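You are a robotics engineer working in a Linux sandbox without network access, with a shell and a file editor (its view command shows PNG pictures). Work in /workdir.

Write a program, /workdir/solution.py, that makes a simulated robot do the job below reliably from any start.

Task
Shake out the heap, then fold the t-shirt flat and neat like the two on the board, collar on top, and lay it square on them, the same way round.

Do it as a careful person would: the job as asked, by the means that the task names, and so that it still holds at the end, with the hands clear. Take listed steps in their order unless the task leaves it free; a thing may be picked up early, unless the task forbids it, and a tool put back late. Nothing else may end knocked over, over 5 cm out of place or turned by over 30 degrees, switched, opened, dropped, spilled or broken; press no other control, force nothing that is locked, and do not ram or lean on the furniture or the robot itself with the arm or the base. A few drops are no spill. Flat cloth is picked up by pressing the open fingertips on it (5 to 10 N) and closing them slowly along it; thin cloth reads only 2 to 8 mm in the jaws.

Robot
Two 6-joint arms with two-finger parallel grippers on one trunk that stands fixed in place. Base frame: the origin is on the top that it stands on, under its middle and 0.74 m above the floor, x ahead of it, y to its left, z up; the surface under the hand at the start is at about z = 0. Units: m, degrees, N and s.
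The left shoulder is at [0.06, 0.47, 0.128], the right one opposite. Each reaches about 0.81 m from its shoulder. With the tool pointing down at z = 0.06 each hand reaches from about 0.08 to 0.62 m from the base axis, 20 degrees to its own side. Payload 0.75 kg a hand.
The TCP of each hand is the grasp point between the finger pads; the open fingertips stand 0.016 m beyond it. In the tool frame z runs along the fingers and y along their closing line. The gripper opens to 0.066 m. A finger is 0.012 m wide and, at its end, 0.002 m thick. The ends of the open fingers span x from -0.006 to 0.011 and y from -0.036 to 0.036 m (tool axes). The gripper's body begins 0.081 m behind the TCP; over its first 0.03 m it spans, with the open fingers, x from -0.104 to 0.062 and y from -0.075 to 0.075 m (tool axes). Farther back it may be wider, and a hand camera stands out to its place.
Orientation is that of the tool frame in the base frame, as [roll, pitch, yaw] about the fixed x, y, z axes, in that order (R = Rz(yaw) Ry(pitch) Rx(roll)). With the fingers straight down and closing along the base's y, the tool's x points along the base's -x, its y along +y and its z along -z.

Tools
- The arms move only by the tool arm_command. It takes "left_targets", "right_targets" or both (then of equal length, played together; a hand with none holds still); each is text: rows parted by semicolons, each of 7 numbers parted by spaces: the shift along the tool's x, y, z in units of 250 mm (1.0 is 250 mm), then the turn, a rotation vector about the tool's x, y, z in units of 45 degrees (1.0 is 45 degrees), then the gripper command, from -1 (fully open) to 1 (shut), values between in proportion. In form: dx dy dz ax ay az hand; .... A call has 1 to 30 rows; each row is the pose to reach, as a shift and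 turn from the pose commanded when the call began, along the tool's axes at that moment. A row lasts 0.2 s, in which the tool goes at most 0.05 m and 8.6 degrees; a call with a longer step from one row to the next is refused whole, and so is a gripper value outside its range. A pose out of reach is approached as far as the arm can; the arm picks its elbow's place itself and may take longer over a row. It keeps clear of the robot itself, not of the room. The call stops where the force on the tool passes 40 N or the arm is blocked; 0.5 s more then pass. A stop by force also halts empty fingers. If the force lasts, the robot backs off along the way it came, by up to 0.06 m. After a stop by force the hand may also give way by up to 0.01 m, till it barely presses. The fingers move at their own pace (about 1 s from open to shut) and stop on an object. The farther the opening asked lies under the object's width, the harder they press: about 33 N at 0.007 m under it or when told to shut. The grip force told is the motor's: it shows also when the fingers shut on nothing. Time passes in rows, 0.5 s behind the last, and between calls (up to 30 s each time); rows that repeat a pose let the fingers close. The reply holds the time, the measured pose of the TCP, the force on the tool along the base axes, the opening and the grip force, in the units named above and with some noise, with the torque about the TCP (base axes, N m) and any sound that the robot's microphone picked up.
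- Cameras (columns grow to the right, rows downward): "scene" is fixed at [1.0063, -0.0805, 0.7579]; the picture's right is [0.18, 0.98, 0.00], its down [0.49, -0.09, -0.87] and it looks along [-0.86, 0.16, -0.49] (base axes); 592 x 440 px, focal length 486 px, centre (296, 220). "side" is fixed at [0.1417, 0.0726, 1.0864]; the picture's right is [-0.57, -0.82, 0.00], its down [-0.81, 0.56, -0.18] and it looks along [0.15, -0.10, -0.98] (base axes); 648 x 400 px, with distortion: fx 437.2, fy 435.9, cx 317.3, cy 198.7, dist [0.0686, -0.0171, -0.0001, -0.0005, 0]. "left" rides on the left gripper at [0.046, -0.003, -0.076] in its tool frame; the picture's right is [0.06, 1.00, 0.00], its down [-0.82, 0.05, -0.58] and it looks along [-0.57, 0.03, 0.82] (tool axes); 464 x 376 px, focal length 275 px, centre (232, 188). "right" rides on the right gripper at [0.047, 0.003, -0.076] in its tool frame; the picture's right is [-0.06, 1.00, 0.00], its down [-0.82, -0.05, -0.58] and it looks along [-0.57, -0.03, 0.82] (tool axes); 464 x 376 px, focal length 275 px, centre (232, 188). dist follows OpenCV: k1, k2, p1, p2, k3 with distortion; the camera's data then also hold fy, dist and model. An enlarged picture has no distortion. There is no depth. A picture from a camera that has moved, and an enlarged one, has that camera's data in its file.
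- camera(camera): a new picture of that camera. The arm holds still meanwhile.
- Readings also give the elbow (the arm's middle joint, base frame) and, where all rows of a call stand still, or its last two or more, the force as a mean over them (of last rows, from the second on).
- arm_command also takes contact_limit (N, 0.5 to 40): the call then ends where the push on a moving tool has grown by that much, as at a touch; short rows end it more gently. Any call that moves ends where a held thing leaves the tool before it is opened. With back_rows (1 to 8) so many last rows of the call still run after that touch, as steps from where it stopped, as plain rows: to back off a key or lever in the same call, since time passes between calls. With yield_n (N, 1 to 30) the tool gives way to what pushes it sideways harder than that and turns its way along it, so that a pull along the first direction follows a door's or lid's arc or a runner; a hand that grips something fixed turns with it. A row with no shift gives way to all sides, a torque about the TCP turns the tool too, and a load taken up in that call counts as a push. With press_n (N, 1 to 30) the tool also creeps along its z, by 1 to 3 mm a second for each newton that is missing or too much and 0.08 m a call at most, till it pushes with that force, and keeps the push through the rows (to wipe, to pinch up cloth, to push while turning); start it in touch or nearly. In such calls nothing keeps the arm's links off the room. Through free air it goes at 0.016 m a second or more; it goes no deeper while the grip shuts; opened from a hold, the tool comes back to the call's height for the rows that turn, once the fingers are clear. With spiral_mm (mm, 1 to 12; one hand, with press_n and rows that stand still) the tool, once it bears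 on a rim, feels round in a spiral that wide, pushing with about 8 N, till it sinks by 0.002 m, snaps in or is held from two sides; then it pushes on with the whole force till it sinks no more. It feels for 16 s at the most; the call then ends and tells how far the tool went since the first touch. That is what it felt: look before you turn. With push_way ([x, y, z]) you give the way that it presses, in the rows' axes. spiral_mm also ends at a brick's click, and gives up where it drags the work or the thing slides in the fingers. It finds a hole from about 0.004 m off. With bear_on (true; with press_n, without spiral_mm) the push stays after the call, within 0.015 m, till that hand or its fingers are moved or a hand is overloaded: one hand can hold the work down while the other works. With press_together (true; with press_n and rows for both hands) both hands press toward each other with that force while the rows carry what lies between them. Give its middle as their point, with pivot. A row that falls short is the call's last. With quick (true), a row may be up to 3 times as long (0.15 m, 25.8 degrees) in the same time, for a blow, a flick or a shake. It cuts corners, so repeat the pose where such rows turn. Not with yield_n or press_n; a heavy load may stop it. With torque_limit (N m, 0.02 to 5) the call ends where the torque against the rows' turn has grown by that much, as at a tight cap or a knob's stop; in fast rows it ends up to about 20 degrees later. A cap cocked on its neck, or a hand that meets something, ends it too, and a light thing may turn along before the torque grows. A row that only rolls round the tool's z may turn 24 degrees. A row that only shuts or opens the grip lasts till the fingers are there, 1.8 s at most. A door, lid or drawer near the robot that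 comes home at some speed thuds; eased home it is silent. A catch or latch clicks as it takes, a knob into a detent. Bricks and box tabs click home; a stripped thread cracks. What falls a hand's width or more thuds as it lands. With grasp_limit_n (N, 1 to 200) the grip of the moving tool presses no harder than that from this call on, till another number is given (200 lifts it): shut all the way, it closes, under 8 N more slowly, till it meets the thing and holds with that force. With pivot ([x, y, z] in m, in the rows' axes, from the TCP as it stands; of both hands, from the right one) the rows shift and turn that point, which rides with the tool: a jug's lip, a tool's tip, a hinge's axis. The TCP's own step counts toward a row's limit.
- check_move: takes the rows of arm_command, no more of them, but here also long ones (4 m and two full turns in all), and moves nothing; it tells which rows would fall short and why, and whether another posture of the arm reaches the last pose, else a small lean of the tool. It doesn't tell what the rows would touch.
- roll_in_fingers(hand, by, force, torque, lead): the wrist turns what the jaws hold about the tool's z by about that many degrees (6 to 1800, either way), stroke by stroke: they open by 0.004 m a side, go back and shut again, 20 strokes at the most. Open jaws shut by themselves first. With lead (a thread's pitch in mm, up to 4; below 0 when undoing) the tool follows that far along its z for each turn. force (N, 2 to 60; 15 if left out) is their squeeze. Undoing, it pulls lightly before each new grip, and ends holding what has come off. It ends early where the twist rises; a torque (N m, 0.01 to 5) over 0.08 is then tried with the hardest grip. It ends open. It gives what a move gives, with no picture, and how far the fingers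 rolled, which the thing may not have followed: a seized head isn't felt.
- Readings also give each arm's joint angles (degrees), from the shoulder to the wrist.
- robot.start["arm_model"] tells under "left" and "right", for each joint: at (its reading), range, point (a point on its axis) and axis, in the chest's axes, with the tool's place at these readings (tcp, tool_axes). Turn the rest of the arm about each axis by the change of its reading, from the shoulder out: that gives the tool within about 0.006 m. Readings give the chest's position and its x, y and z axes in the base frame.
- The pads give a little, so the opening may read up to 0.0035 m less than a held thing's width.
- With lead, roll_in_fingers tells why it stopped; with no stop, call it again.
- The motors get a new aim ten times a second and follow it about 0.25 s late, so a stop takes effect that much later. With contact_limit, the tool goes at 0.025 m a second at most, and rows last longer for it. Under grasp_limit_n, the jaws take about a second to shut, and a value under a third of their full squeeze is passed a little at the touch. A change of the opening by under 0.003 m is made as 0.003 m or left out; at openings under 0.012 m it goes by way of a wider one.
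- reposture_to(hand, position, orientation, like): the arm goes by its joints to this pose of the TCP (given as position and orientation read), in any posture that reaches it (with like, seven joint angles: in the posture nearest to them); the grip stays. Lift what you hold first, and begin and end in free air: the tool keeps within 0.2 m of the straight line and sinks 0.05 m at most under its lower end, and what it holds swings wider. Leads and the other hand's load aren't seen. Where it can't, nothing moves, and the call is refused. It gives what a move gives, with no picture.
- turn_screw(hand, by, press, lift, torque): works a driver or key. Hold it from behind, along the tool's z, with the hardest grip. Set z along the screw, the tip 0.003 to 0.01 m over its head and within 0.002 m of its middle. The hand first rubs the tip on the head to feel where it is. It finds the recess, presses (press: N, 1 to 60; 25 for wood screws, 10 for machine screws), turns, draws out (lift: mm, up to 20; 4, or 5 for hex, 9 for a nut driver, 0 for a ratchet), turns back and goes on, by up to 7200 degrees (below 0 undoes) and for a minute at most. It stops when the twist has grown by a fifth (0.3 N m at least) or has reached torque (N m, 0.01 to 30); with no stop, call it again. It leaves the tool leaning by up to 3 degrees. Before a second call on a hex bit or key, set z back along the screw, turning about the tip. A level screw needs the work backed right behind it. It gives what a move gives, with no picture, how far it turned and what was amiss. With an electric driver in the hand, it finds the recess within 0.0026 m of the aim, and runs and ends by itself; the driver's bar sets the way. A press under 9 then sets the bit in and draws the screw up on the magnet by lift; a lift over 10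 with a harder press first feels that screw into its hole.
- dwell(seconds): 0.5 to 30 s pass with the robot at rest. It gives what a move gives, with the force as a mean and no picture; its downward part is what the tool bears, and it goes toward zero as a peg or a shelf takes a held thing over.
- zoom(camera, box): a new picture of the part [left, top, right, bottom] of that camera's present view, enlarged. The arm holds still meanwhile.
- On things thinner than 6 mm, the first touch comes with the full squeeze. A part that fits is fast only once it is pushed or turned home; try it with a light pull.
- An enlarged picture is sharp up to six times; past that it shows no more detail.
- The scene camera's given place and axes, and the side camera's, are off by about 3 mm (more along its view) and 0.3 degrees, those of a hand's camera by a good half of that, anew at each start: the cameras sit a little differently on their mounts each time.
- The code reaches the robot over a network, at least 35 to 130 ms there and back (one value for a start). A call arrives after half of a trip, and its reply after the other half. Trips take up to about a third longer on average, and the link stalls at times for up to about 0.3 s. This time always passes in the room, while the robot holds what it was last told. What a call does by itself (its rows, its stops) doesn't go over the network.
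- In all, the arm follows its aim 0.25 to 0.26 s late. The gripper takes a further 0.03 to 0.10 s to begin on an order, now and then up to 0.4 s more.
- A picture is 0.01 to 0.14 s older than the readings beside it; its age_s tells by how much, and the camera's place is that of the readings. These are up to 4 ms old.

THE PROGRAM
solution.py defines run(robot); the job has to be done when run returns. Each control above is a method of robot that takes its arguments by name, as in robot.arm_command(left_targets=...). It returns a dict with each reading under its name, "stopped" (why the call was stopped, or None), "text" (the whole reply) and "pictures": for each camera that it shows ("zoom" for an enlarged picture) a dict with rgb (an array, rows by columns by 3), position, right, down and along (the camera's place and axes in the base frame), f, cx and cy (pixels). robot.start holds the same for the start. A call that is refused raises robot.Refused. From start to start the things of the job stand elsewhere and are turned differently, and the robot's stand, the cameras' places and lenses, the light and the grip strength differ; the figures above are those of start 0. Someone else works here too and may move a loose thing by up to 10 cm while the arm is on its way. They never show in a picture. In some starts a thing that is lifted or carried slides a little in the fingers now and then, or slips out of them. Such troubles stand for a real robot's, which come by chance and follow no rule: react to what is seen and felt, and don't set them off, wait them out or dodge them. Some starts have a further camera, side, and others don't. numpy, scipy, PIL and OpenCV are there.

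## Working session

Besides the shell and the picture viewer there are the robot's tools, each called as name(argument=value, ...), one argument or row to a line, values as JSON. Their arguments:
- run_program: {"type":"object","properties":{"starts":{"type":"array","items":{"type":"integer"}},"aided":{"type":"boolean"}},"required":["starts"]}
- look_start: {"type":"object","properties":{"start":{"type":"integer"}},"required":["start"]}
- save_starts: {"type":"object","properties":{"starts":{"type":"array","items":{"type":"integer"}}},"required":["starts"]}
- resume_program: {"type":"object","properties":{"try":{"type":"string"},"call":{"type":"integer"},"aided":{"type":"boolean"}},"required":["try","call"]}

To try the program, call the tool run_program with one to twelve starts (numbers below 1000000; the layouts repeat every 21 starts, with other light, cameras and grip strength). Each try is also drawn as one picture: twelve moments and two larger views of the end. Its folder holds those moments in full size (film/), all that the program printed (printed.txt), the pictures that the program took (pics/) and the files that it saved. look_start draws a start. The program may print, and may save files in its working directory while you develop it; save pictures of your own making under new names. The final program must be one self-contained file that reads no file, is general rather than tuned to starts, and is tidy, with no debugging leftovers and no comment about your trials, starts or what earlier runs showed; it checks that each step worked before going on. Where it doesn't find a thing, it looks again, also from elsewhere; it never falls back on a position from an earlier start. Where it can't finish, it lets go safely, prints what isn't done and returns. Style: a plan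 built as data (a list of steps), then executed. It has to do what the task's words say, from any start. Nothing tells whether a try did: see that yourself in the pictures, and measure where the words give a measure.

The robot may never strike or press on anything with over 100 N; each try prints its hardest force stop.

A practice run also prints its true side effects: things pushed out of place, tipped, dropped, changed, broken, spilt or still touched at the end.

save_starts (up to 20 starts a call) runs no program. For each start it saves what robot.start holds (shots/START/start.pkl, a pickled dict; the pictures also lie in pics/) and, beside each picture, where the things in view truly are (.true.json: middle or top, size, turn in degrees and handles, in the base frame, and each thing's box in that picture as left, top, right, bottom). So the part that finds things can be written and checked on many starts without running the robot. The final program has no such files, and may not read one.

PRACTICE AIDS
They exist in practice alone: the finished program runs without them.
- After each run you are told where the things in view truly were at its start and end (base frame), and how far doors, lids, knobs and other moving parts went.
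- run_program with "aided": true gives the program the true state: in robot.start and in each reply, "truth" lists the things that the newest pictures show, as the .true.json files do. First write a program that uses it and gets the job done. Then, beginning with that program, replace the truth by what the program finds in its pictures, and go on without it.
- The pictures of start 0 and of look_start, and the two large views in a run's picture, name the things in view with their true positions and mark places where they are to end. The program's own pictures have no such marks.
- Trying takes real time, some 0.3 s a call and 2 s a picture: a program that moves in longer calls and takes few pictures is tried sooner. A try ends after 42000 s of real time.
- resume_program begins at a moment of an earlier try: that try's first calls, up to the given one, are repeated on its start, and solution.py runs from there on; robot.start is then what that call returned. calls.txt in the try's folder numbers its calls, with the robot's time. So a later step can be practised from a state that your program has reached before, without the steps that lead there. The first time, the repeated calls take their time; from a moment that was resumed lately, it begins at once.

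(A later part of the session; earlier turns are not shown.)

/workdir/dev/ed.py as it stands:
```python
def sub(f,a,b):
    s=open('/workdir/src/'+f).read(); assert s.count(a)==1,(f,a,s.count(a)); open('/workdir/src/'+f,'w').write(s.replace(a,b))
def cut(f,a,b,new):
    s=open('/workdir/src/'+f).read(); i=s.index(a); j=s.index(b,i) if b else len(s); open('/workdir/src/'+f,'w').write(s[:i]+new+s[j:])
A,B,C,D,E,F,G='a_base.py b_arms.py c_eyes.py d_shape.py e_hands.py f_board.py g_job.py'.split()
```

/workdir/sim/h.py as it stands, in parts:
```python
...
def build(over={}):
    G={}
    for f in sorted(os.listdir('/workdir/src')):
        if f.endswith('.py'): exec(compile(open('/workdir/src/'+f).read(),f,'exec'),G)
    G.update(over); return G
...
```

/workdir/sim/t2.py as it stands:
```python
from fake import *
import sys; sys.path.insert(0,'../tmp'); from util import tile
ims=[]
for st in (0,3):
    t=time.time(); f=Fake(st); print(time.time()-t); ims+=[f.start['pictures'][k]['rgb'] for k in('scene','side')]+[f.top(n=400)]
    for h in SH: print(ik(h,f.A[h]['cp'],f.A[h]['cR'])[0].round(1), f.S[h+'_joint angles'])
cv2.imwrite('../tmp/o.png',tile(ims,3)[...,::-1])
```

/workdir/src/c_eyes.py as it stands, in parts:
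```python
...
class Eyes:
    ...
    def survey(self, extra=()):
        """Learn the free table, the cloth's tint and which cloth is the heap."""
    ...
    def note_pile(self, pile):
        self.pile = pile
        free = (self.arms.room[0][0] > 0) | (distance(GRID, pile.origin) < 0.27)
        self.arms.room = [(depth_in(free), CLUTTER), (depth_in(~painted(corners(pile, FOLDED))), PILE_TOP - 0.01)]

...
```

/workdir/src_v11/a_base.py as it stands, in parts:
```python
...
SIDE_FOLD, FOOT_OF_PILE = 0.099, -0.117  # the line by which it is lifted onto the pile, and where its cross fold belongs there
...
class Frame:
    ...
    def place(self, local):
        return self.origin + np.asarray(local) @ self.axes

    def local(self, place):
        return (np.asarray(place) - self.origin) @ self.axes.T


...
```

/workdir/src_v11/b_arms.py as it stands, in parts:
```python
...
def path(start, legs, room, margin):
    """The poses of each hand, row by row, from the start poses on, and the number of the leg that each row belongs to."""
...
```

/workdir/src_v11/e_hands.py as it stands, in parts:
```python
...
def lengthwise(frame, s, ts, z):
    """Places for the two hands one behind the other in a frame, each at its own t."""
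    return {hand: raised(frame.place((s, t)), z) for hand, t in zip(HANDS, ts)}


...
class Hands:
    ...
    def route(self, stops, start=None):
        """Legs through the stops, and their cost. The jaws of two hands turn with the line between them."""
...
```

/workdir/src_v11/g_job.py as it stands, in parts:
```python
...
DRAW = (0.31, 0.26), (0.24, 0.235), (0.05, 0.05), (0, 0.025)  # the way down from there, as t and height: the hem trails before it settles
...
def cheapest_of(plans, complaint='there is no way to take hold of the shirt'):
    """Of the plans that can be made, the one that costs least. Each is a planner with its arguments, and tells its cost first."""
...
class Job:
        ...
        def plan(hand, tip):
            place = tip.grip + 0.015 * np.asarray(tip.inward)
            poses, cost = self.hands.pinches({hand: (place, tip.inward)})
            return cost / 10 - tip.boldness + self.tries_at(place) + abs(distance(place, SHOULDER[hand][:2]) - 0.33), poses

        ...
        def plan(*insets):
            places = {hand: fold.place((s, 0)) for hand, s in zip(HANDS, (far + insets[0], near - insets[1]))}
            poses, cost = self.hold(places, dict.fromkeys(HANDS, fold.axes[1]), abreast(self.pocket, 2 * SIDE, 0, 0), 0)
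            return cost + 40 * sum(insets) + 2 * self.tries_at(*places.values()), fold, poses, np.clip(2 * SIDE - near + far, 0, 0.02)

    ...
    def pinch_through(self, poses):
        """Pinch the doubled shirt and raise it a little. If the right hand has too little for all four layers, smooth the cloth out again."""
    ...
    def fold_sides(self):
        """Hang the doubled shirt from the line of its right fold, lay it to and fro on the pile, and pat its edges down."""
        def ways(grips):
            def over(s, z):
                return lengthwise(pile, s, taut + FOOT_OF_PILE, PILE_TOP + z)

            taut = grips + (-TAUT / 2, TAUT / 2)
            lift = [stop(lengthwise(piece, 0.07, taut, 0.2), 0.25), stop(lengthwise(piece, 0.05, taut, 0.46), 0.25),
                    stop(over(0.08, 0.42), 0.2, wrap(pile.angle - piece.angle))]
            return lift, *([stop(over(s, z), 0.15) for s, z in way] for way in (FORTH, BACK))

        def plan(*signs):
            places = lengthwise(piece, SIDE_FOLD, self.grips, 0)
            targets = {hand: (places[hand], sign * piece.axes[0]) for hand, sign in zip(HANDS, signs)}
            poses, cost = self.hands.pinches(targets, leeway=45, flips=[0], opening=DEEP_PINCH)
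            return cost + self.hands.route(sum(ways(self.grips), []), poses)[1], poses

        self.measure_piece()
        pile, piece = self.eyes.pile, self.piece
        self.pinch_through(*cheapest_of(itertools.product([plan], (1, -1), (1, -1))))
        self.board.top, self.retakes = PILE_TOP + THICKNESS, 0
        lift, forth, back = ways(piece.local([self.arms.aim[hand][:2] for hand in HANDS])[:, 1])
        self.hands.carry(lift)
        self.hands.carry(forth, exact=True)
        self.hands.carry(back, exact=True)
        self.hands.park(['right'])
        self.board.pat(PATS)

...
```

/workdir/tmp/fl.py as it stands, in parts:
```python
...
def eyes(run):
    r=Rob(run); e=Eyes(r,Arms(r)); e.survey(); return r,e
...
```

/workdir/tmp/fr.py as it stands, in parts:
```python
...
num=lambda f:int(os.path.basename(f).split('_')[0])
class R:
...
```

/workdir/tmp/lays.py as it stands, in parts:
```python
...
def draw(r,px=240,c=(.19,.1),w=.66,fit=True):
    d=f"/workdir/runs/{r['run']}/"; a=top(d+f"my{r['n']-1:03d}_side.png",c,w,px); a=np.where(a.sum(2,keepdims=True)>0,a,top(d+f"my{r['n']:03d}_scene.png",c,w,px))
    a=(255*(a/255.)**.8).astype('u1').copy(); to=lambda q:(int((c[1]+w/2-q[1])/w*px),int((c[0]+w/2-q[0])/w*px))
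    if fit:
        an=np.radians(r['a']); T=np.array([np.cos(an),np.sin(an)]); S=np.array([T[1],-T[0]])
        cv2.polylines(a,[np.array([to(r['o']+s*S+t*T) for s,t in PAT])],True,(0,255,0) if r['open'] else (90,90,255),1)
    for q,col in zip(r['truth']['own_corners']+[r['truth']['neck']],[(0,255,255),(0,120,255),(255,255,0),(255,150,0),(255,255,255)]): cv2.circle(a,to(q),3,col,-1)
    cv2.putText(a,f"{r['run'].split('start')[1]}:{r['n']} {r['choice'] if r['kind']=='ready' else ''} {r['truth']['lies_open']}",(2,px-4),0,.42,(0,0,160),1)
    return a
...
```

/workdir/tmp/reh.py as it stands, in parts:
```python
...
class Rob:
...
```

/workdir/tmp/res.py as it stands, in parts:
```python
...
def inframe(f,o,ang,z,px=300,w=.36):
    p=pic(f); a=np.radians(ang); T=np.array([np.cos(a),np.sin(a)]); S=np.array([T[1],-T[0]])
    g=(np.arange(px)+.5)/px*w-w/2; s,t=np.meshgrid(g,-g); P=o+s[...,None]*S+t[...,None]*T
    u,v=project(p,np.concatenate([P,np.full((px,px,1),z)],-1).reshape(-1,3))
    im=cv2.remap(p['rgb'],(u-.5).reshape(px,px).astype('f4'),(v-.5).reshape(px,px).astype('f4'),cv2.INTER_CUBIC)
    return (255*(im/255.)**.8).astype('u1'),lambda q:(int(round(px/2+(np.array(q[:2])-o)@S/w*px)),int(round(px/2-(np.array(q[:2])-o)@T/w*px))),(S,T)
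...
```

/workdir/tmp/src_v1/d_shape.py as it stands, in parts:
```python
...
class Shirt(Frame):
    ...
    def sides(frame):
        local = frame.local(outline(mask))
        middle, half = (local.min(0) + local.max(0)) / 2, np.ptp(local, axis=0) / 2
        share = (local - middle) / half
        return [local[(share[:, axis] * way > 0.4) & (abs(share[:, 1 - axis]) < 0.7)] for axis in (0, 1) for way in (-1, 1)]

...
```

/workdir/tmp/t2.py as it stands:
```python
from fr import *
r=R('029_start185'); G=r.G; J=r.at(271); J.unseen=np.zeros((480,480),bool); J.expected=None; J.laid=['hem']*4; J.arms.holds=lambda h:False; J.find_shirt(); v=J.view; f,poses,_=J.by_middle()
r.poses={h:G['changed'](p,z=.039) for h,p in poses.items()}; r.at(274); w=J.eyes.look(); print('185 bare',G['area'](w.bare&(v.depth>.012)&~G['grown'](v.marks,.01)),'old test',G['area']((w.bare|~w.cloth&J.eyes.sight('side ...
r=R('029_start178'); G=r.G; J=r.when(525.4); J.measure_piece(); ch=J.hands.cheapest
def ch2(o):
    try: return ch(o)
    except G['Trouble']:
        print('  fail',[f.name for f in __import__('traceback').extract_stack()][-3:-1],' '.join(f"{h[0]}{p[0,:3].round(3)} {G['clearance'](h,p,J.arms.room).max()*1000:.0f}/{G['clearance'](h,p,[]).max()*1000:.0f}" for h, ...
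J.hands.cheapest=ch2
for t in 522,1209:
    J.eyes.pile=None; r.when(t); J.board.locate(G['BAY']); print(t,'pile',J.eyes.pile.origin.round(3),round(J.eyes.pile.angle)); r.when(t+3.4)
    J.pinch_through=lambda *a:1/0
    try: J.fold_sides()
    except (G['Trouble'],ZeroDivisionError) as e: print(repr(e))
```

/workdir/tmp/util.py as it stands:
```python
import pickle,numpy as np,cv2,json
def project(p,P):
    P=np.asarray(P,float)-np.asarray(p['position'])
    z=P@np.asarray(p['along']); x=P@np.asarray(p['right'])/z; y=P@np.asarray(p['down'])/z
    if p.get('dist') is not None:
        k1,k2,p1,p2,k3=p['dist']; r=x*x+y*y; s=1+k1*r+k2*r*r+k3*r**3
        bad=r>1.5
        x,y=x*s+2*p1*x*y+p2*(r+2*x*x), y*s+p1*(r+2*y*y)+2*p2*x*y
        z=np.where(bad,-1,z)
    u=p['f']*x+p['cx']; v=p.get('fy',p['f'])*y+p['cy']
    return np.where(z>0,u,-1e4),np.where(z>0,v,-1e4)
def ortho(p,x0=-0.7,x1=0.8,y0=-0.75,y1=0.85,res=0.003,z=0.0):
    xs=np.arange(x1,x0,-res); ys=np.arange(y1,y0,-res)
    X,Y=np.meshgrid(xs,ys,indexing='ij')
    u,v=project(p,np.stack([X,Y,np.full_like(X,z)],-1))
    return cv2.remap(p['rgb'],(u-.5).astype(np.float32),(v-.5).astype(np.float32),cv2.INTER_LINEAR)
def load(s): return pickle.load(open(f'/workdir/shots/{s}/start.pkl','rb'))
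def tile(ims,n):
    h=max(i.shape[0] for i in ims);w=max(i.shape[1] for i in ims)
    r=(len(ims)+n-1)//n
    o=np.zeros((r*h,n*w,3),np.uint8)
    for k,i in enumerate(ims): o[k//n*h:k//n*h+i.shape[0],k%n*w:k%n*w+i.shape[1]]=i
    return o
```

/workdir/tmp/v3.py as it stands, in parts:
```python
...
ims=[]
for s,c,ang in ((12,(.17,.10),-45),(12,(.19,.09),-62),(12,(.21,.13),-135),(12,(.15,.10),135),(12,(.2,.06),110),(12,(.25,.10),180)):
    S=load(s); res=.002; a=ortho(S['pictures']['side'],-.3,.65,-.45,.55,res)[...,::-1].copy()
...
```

```bash
cd /workdir/tmp; grep -hE "SITES|PIECE" ../runs/02[78]_start*/log.txt | uniq -w22 | python -c "
import sys,re,numpy as np
o=[]
for l in sys.stdin:
    m=re.findall(r'(\[.*?\]) (\S+)',l)
    if 'SITES' in l: P=np.array(eval(m[2][0])); a=float(m[2][1])
    else: r=np.radians(a); d=np.array(eval(m[0][0]))-P; o.append([d@(np.sin(r),-np.cos(r))*1000,d@(np.cos(r),np.sin(r))*1000,float(m[0][1])-a])
print('piece-pocket s,t,angle',np.mean(o,0).round(),np.std(o,0).round(),len(o))"
cat > zp.py <<'E'
"""zp.py [starts]: feasibility of the Z pinch for pieces scattered round the pocket; DRAW=1 draws"""
import sys,pickle,os,json,glob; os.environ['OPENBLAS_NUM_THREADS']='1'; sys.path[:0]=['/workdir/sim']
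from h import build
import numpy as np,cv2
from reh import Rob
def one(n):
    G=build(); F=G['Frame']; J=G['Job'](Rob(n)); J.hands.park=lambda *a:0; J.survey(); J.arms.aim={h:p.copy() for h,p in G['PARK'].items()}; rg=np.random.RandomState(1); P=J.pocket; out=[]
    tub=[t for t in json.load(open(f'/workdir/shots/{n}/pics/000_scene.true.json'))['things'] if 'tub' in t['name']] if 0 else []
    J.measure_piece=lambda:0; sw=J.eyes.sweep; room0=J.arms.room
    for ds,dt,da in [(0,-.008,0),(.012,-.008,-3),(.02,0,-5),(0,.008,0),(-.015,-.015,4)]:
        J.piece=F(P.place((ds,dt)),P.angle+da); J.grips=np.array([.022,.19]); J.arms.room=room0; J.eyes.note_pile(F(G['BAY'].origin+rg.uniform(-.012,.012,2),-5+rg.uniform(-7,7)))
        def pt(poses): raise ZeroDivisionError(poses)
        J.pinch_through=pt
        try: J.fold_sides()
        except ZeroDivisionError as e:
            p=e.args[0]['right']; l=J.piece.local(p[:2]); d=(l-(.099,.19))*1000; out.append(f"{G['clearance']('right',p[None],J.arms.room)[0]*1000:.0f}"+(f"({d[0]:.0f},{d[1]:.0f})" if abs(d).max()>1 else ''))
        except G['Trouble']: out.append('X')
    L=lambda f,p:G['lookup'](f,P.place(p)).min()*1000
    return n,out,f"{P.origin.round(3)} {P.angle} tub {L(sw,(.099,.19)):.0f} edge {L(J.eyes.room,[(-.09,0),(-.09,.16),(-.04,.244)]):.0f} bay {L(G['depth_in'](~G['painted'](G['corners'](G['BAY'],G['BOARD']))),[(s,0) for s in np.arange(-.168,.17,.02)]):.0f}"
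if __name__=='__main__':
    from multiprocessing import Pool
    S=[int(a) for a in sys.argv[1:]] or sorted((int(d) for d in os.listdir('/workdir/shots')),key=lambda n:(n%21,n))
    with Pool(2) as p: R=p.map(one,S,1)
    for n,o,t in R:
        if len(sys.argv)>1 or any(x=='X' or '(' in x or int(x)<8 for x in o): print(f'L{n%21} {n}',*o,t)
    print('X',sum(o.count('X') for _,o,_ in R),'of',5*len(R))
E
time python zp.py
```

```text
piece-pocket s,t,angle [  1. -18.   1.] [7. 5. 2.] 30
L0 0 22 12 5 11 25 [0.228 0.132] -17 tub 83 edge 41 bay 48
L0 21 7 19 9 1 21 [0.223 0.15 ] -13 tub 87 edge 30 bay 48
L3 3 34 20 4 26 29 [0.228 0.118] -14 tub 98 edge 50 bay 58
L4 25 27 7 8 16 24 [0.255 0.15 ] -27 tub 86 edge 36 bay 46
L5 5 9 4 9 9 16 [0.22  0.175] -17 tub 65 edge 20 bay 29
L5 26 2 4 9 6 22 [0.22  0.175] -17 tub 73 edge 20 bay 29
L5 47 1 3 8 5 20 [0.218 0.178] -17 tub 70 edge 18 bay 26
L5 89 2 5 9 2 18 [0.23 0.18] -20 tub 69 edge 16 bay 28
L5 194 3 12 1 5 11 [0.202 0.152] -14 tub 53 edge 26 bay 24
L5 257 4 5 1 1 13 [0.203 0.147] -20 tub 41 edge 13 bay 15
L7 7 13 14 5 6 29 [0.23  0.165] -20 tub 84 edge 23 bay 35
L7 28 13 3 5 4 21 [0.233 0.163] -20 tub 81 edge 27 bay 38
L7 2002 8 9 12 3 28 [0.235 0.17 ] -20 tub 79 edge 23 bay 37
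L7 7777 14 5 5 10 34 [0.233 0.165] -20 tub 88 edge 25 bay 38
L8 8 19 23 6 10 20 [0.225 0.138] -14 tub 80 edge 37 bay 50
L8 29 15 14 5 6 20 [0.223 0.135] -13 tub 73 edge 30 bay 51
L9 9 10 6 5 6 31 [0.228 0.16 ] -17 tub 79 edge 25 bay 41
L9 30 11 5 5 2 26 [0.228 0.168] -20 tub 79 edge 22 bay 32
L9 51 20 25 15 2 26 [0.235 0.173] -20 tub 86 edge 23 bay 35
L9 93 11 2 5 7 30 [0.23 0.17] -20 tub 80 edge 22 bay 33
L10 10 1 5 11 5 14 [0.22  0.185] -17 tub 66 edge 16 bay 25
L10 31 2 5 12 6 13 [0.218 0.185] -17 tub 59 edge 18 bay 23
L10 94 5 5 12 1 16 [0.22 0.18] -17 tub 60 edge 18 bay 26
L10 157 1 4 9 11 18 [0.228 0.182] -20 tub 61 edge 16 bay 25
L10 178 X X X X 6 [0.228 0.185] -17 tub 66 edge 16 bay 33
L10 199 7 5 10 2 19 [0.22  0.178] -17 tub 67 edge 15 bay 28
L10 220 6 5 12 2 17 [0.218 0.18 ] -17 tub 62 edge 15 bay 24
L10 241 3 5 12 14 20 [0.225 0.18 ] -20 tub 66 edge 20 bay 23
L10 262 11 4 9 12 14 [0.23  0.178] -20 tub 64 edge 15 bay 29
L11 11 17 3 12 18 15 [0.235 0.168] -23 tub 81 edge 25 bay 31
L11 32 4 6 10 16 14 [0.24 0.17] -24 tub 69 edge 22 bay 31
L12 12 0 8 6 2 5 [0.225 0.192] -20 tub 52 edge 11 bay 21
L12 33 1 1 2 X 3 [0.238 0.205] -24 tub 44 edge 1 bay 21
L12 54 10 10 0 6 1 [0.23  0.202] -20 tub 64 edge 4 bay 25
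L12 96 3 5 0 1 3 [0.223 0.195] -20 tub 54 edge 9 bay 19
L12 201 2 5 7 2 6 [0.22  0.192] -20 tub 53 edge 13 bay 16
L12 222 6 6 6 2 3 [0.228 0.198] -20 tub 54 edge 6 bay 23
L16 16 6 6 5 8 25 [0.23 0.16] -20 tub 71 edge 27 bay 36
L16 37 7 10 5 2 19 [0.228 0.158] -20 tub 76 edge 27 bay 34
L16 58 6 9 5 17 17 [0.223 0.145] -17 tub 70 edge 32 bay 41
L16 100 8 2 5 3 21 [0.238 0.16 ] -20 tub 75 edge 25 bay 44
L17 17 7 12 4 7 9 [0.225 0.18 ] -20 tub 64 edge 20 bay 23
L17 38 9 4 9 12 7 [0.225 0.182] -20 tub 59 edge 20 bay 23
L17 101 3 5 12 14 20 [0.225 0.18 ] -20 tub 69 edge 20 bay 23
L17 164 3 4 9 14 20 [0.225 0.18 ] -20 tub 67 edge 18 bay 23
L17 185 7 4 9 0 17 [0.22  0.178] -17 tub 71 edge 20 bay 28
L17 206 2 5 11 14 18 [0.223 0.178] -20 tub 71 edge 18 bay 22
L17 227 1 3 8 11 16 [0.225 0.18 ] -20 tub 63 edge 18 bay 23
L17 248 4 5 5 17 11 [0.225 0.178] -20 tub 63 edge 22 bay 24
L17 890123 8 5 2 1 24 [0.225 0.173] -20 tub 72 edge 20 bay 27
L18 18 3 10 2 3 12 [0.223 0.185] -23 tub 51 edge 23 bay 12
L18 39 5 12 5 5 11 [0.22  0.188] -23 tub 51 edge 16 bay 9
L18 102 4 10 1 4 11 [0.22 0.19] -20 tub 62 edge 15 bay 16
L18 165 9 1 5 9 11 [0.215 0.188] -20 tub 65 edge 16 bay 12
L18 207 12 7 8 13 6 [0.223 0.185] -20 tub 59 edge 16 bay 20
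L18 228 6 12 8 5 6 [0.25  0.205] -27 tub 55 edge 8 bay 26
L18 12345 6 12 4 6 8 [0.218 0.185] -20 tub 62 edge 23 bay 15
L18 234567 6 8 0 6 3 [0.233 0.19 ] -23 tub 53 edge 15 bay 21
L18 345678 9 6 5 1 11 [0.225 0.185] -23 tub 53 edge 18 bay 14
L18 456789 3 10 2 3 6 [0.215 0.188] -20 tub 64 edge 22 bay 12
L19 19 2 5 10 2 8 [0.228 0.18 ] -23 tub 61 edge 22 bay 18
L19 103 0 12 4 10 10 [0.228 0.18 ] -24 tub 59 edge 22 bay 15
L19 208 7 5 12 8 11 [0.258 0.197] -30 tub 64 edge 6 bay 29
L19 229 19 5 2 5 8 [0.223 0.182] -23 tub 66 edge 19 bay 12
L20 20 10 5 3 12 12 [0.238 0.17 ] -23 tub 71 edge 20 bay 31
L20 41 9 1 5 5 28 [0.23  0.173] -20 tub 78 edge 20 bay 31
L20 209 12 5 4 6 30 [0.228 0.17 ] -20 tub 75 edge 20 bay 31
L20 23456 5 5 4 1 25 [0.233 0.175] -20 tub 74 edge 20 bay 32
L20 100001 3 8 11 7 22 [0.238 0.175] -20 tub 65 edge 29 bay 37
X 5 of 485
real	3m42.037s
user	7m8.777s
sys	0m1.890s
```

```bash
cd /workdir; cat > tmp/e7.py <<'E'
from ed import *
sub(G,'''        def plan(*signs):
            places = lengthwise(piece, SIDE_FOLD, self.grips, 0)
''','''        def plan(aside, back, *signs):
            grips = self.grips - (0, back)
            places = lengthwise(piece, SIDE_FOLD - aside, grips, 0)
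''')
sub(G,"return cost + self.hands.route(sum(ways(self.grips), []), poses)[1], poses","return cost + 1000 * (back + 2 * aside) + self.hands.route(sum(ways(grips), []), poses)[1], poses")
sub(G,"self.pinch_through(*cheapest_of(itertools.product([plan], (1, -1), (1, -1))))","self.pinch_through(*cheapest_of(itertools.product([plan], (0, 0.008), (0, 0.012, 0.024), (1, -1), (1, -1))))")
E
PYTHONPATH=dev python tmp/e7.py; cd tmp; time python zp.py 178 33; python t2.py | grep -v fail
```

```text
L10 178 X X X 1(-8,-24) 6 [0.228 0.185] -17 tub 66 edge 16 bay 33
L12 33 1 1 2 2(-8,0) 3 [0.238 0.205] -24 tub 44 edge 1 bay 21
X 3 of 10
185 bare 0.00255625 old test 0.00255625
522 pile [0.01  0.187] 0
ZeroDivisionError('division by zero')
1209 pile [0.011 0.184] -3
ZeroDivisionError('division by zero')
real	0m15.760s
user	0m21.932s
sys	0m0.231s
```

```bash
cd /workdir/tmp; cat > t4.py <<'E'
from zp import *
import traceback
for n in 178,199:
  G=build(); F=G['Frame']; J=G['Job'](Rob(n)); J.hands.park=lambda *a:0; J.survey(); P=J.pocket; J.eyes.note_pile(G['BAY']); pc=F(P.place((0,-.018)),P.angle)
  for lean in (-27,-18,-9,0,9,18,27):
    print(n,lean,[int(G['clearance']('right',G['standing']('right',G['raised'](pc.place((.099,.19)),.004),np.array([pc.angle-90.+tw,pc.angle+90.+tw]),[lean,-lean],.055),J.arms.room).max()*1000) for tw in(-45,-30,-15,0,15,30,45)])
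E
python t4.py; python - <<'E'
import sys; sys.path.insert(0,'/workdir/tmp')
import re,glob
o=[]
for f in glob.glob('/workdir/runs/02[78]_start*/log.txt'):
    L=open(f).read(); 
    for m in re.finditer(r'== fold the sides.*?press_n=7.*?r p=(\[.*?\]) o=(\[.*?\])',L,re.S): o.append((f.split('/')[3][-3:],eval(m[2])))
print(o)
E
```

```text
178 -27 [-29, -16, -1000, -1000, -1000, -1000, -1000]
178 -18 [-17, -9, -1000, -1000, -1000, -1000, -1000]
178 -9 [-5, -5, -1000, -1000, -1000, -1000, -1000]
178 0 [-1000, -1000, -1000, -1000, -1000, -1000, -1000]
178 9 [-1000, -1000, -1000, -5, -5, -5, -5]
178 18 [-1000, -1000, -1000, -9, -9, -9, -9]
178 27 [-1000, -1000, -1000, -13, -16, -16, -16]
199 -27 [-30, -17, -16, -1000, -1000, -1000, -1000]
199 -18 [-17, -7, -9, -1000, -1000, -1000, -1000]
199 -9 [-3, 2, 0, -1000, -1000, -1000, -1000]
199 0 [1, 1, 1, 1, 0, 0, -2]
199 9 [-1000, -1000, 0, 9, 6, 0, -3]
199 18 [-1000, -1000, -2, 15, 18, 1, -7]
199 27 [-1000, -1000, -5, 19, 28, 11, -6]
[('149', [180.0, 0.1, 168.6]), ('149', [-179.9, 0.0, 165.5]), ('152', [179.9, -0.3, 161.6]), ('159', [179.1, 17.7, 177.5]), ('148', [179.9, 0.3, -178.9]), ('129', [-179.7, 0.5, 167.6]), ('140', [179.9, -0.1, 169.7]), ('143', [179.7, -0.7, 159.4]), ('145', [179.9, 0.0, 156.4]), ('160', [-180.0, 0.0, 153.7]), ('126', [179.9, 0.0, 168.1]), ('167', [179.9, 8.9, 178.7]), ('131', [179.8, -0.3, 162.8]), ('144', [179.8, -0.3, 162.3]), ('166', [-179.8, -0.4, 158.2]), ('151', [180.0, -0.5, 169.5]), ('157', [179.8, 18.5, -166.4]), ('157', [-179.9, 18.1, 177.9]), ('132', [179.7, 0.1, 162.6]), ('164', [179.9, -0.5, 159.2]), ('164', [179.8, -0.5, 158.8]), ('156', [-179.8, 9.0, 174.8])]
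```

```bash
cd /workdir/tmp; cat > fq.py <<'E'
"""fq.py RUN_startS t0:t1 ..: top views (side over scene) of every look in these spans, final builds; skips looks < GAP s apart"""
from fr import *
r=R(sys.argv[1]); px=int(os.environ.get('PX',160)); ims=[]; GAP=float(os.environ.get('GAP',1.5))
for a in sys.argv[2:]:
    t0,t1=map(float,a.split(':')); last=-9
    for f in r.fs:
        t=r.T[num(f)]
        if f.endswith('scene.png') and t0<=t<=t1 and t-last>GAP:
            last=t; c=np.array(eval(os.environ.get('C','(.21,.13)'))); w=float(os.environ.get('W',.72)); im=inframe(f,c,0,.005,px,w)[0]; g=f.replace(f'{num(f):03d}_scene',f'{num(f)-1:03d}_side')
            if os.path.exists(g): i2=inframe(g,c,0,.005,px,w)[0]; k=cv2.erode((i2.max(2)>0).astype('u1'),np.ones((3,3)))>0; im[k]=i2[k]
            im=im.copy(); cv2.putText(im,f'{t:.0f}',(2,12),0,.45,(255,255,0),1); ims.append(im)
cv2.imwrite('o.png',tile(ims,int(os.environ.get('N',8)))[...,::-1]); print(len(ims))
E
GAP=9 python fq.py 029_start178 215:468 1280:1431 1461:1675
```

```text
31
```

View /workdir/tmp/o.png

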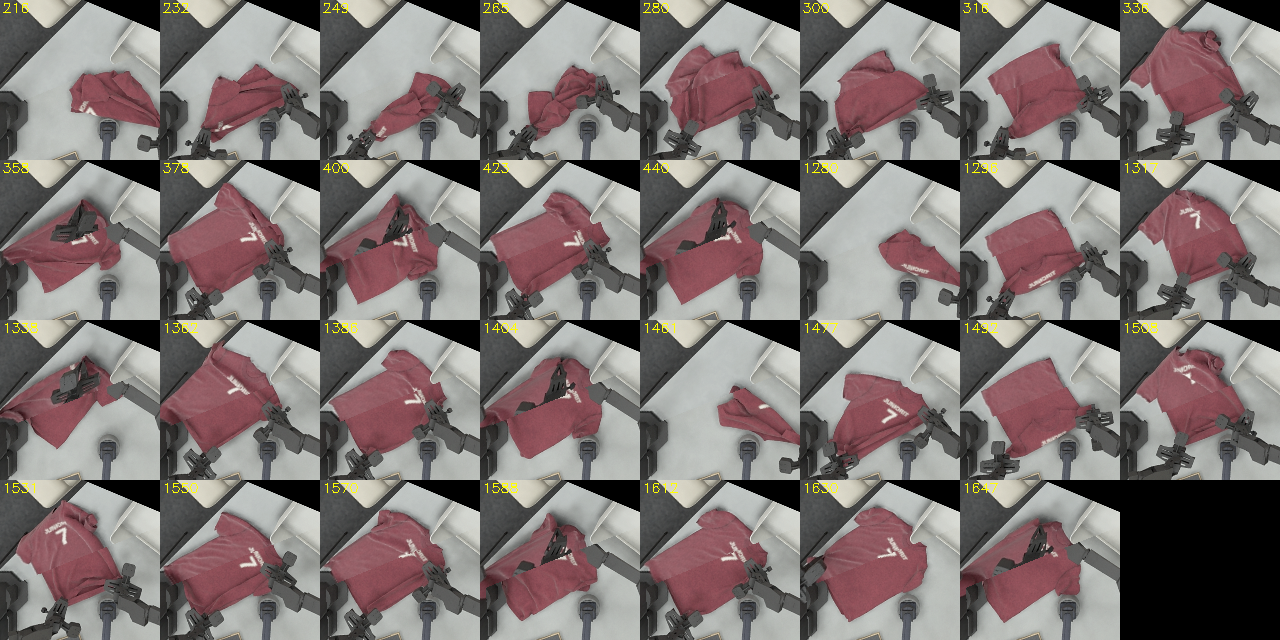

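```bash
cd /workdir; ls; wc -l src/*; diff -r src src_v11
```

```text
dev
hist
pics
runs
shots
sim
solution.py
src
src_v1
src_v10
src_v11
src_v3
src_v4
src_v5
src_v6
src_v7
src_v8
src_v9
start0
tmp
  166 src/a_base.py
  222 src/b_arms.py
  160 src/c_eyes.py
  122 src/d_shape.py
  226 src/e_hands.py
  290 src/f_board.py
  395 src/g_job.py
 1581 total
diff -r src/c_eyes.py src_v11/c_eyes.py
86,87c86,87
<     def __init__(self, cloth, marks, bare, room, height):
<         self.cloth, self.marks, self.bare, self.room, self.height = cloth, marks, bare, room, height
---
>     def __init__(self, cloth, marks, known, room, height):
>         self.cloth, self.marks, self.bare, self.room, self.height = cloth, marks, known & (room > 0) & ~cloth, room, height
104c104
<         self.robot, self.arms, self.pile, self.alarm = robot, arms, None, False
---
>         self.robot, self.arms, self.pile = robot, arms, None
139,144c139,143
<         """Whether the table now shows where the view has cloth. The arms hide much, so a second alarm in a row is not believed."""
<         doubted, self.alarm = self.alarm, False
<         if not doubted:
<             with contextlib.suppress(Trouble):
<                 self.alarm = area(self.look(view.height).bare & (view.depth > 0.012) & ~grown(view.marks, 0.01)) > 0.0015
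<         return self.alarm
---
>         """Whether the table now shows where the view has cloth."""
>         try:
>             return area(self.look(view.height).bare & (view.depth > 0.012)) > 0.0015
>         except Trouble:
>             return False
154,155c153,154
<         patches = fused(sights, [sight.coloured(self.tint) & ~self.elsewhere for sight in sights], 0.008)
<         cloth = largest(patches, patches & self.top)
---
>         cloth = fused(sights, [sight.coloured(self.tint) & ~self.elsewhere for sight in sights], 0.008)
>         cloth = largest(cloth, cloth & self.top)
158c157
<         return View(cloth, white & (depth_in(cloth & (self.room > 0.012)) > 0.008), known & (self.room > 0) & ~patches, self.room, height)
---
>         return View(cloth, white & (depth_in(cloth & (self.room > 0.012)) > 0.008), known, self.room, height)
diff -r src/g_job.py src_v11/g_job.py
301,303c301,302
<         def plan(aside, back, *signs):
<             grips = self.grips - (0, back)
<             places = lengthwise(piece, SIDE_FOLD - aside, grips, 0)
---
>         def plan(*signs):
>             places = lengthwise(piece, SIDE_FOLD, self.grips, 0)
306c305
<             return cost + 1000 * (back + 2 * aside) + self.hands.route(sum(ways(grips), []), poses)[1], poses
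---
>             return cost + self.hands.route(sum(ways(self.grips), []), poses)[1], poses
310c309
<         self.pinch_through(*cheapest_of(itertools.product([plan], (0, 0.008), (0, 0.012, 0.024), (1, -1), (1, -1))))
---
>         self.pinch_through(*cheapest_of(itertools.product([plan], (1, -1), (1, -1))))
```

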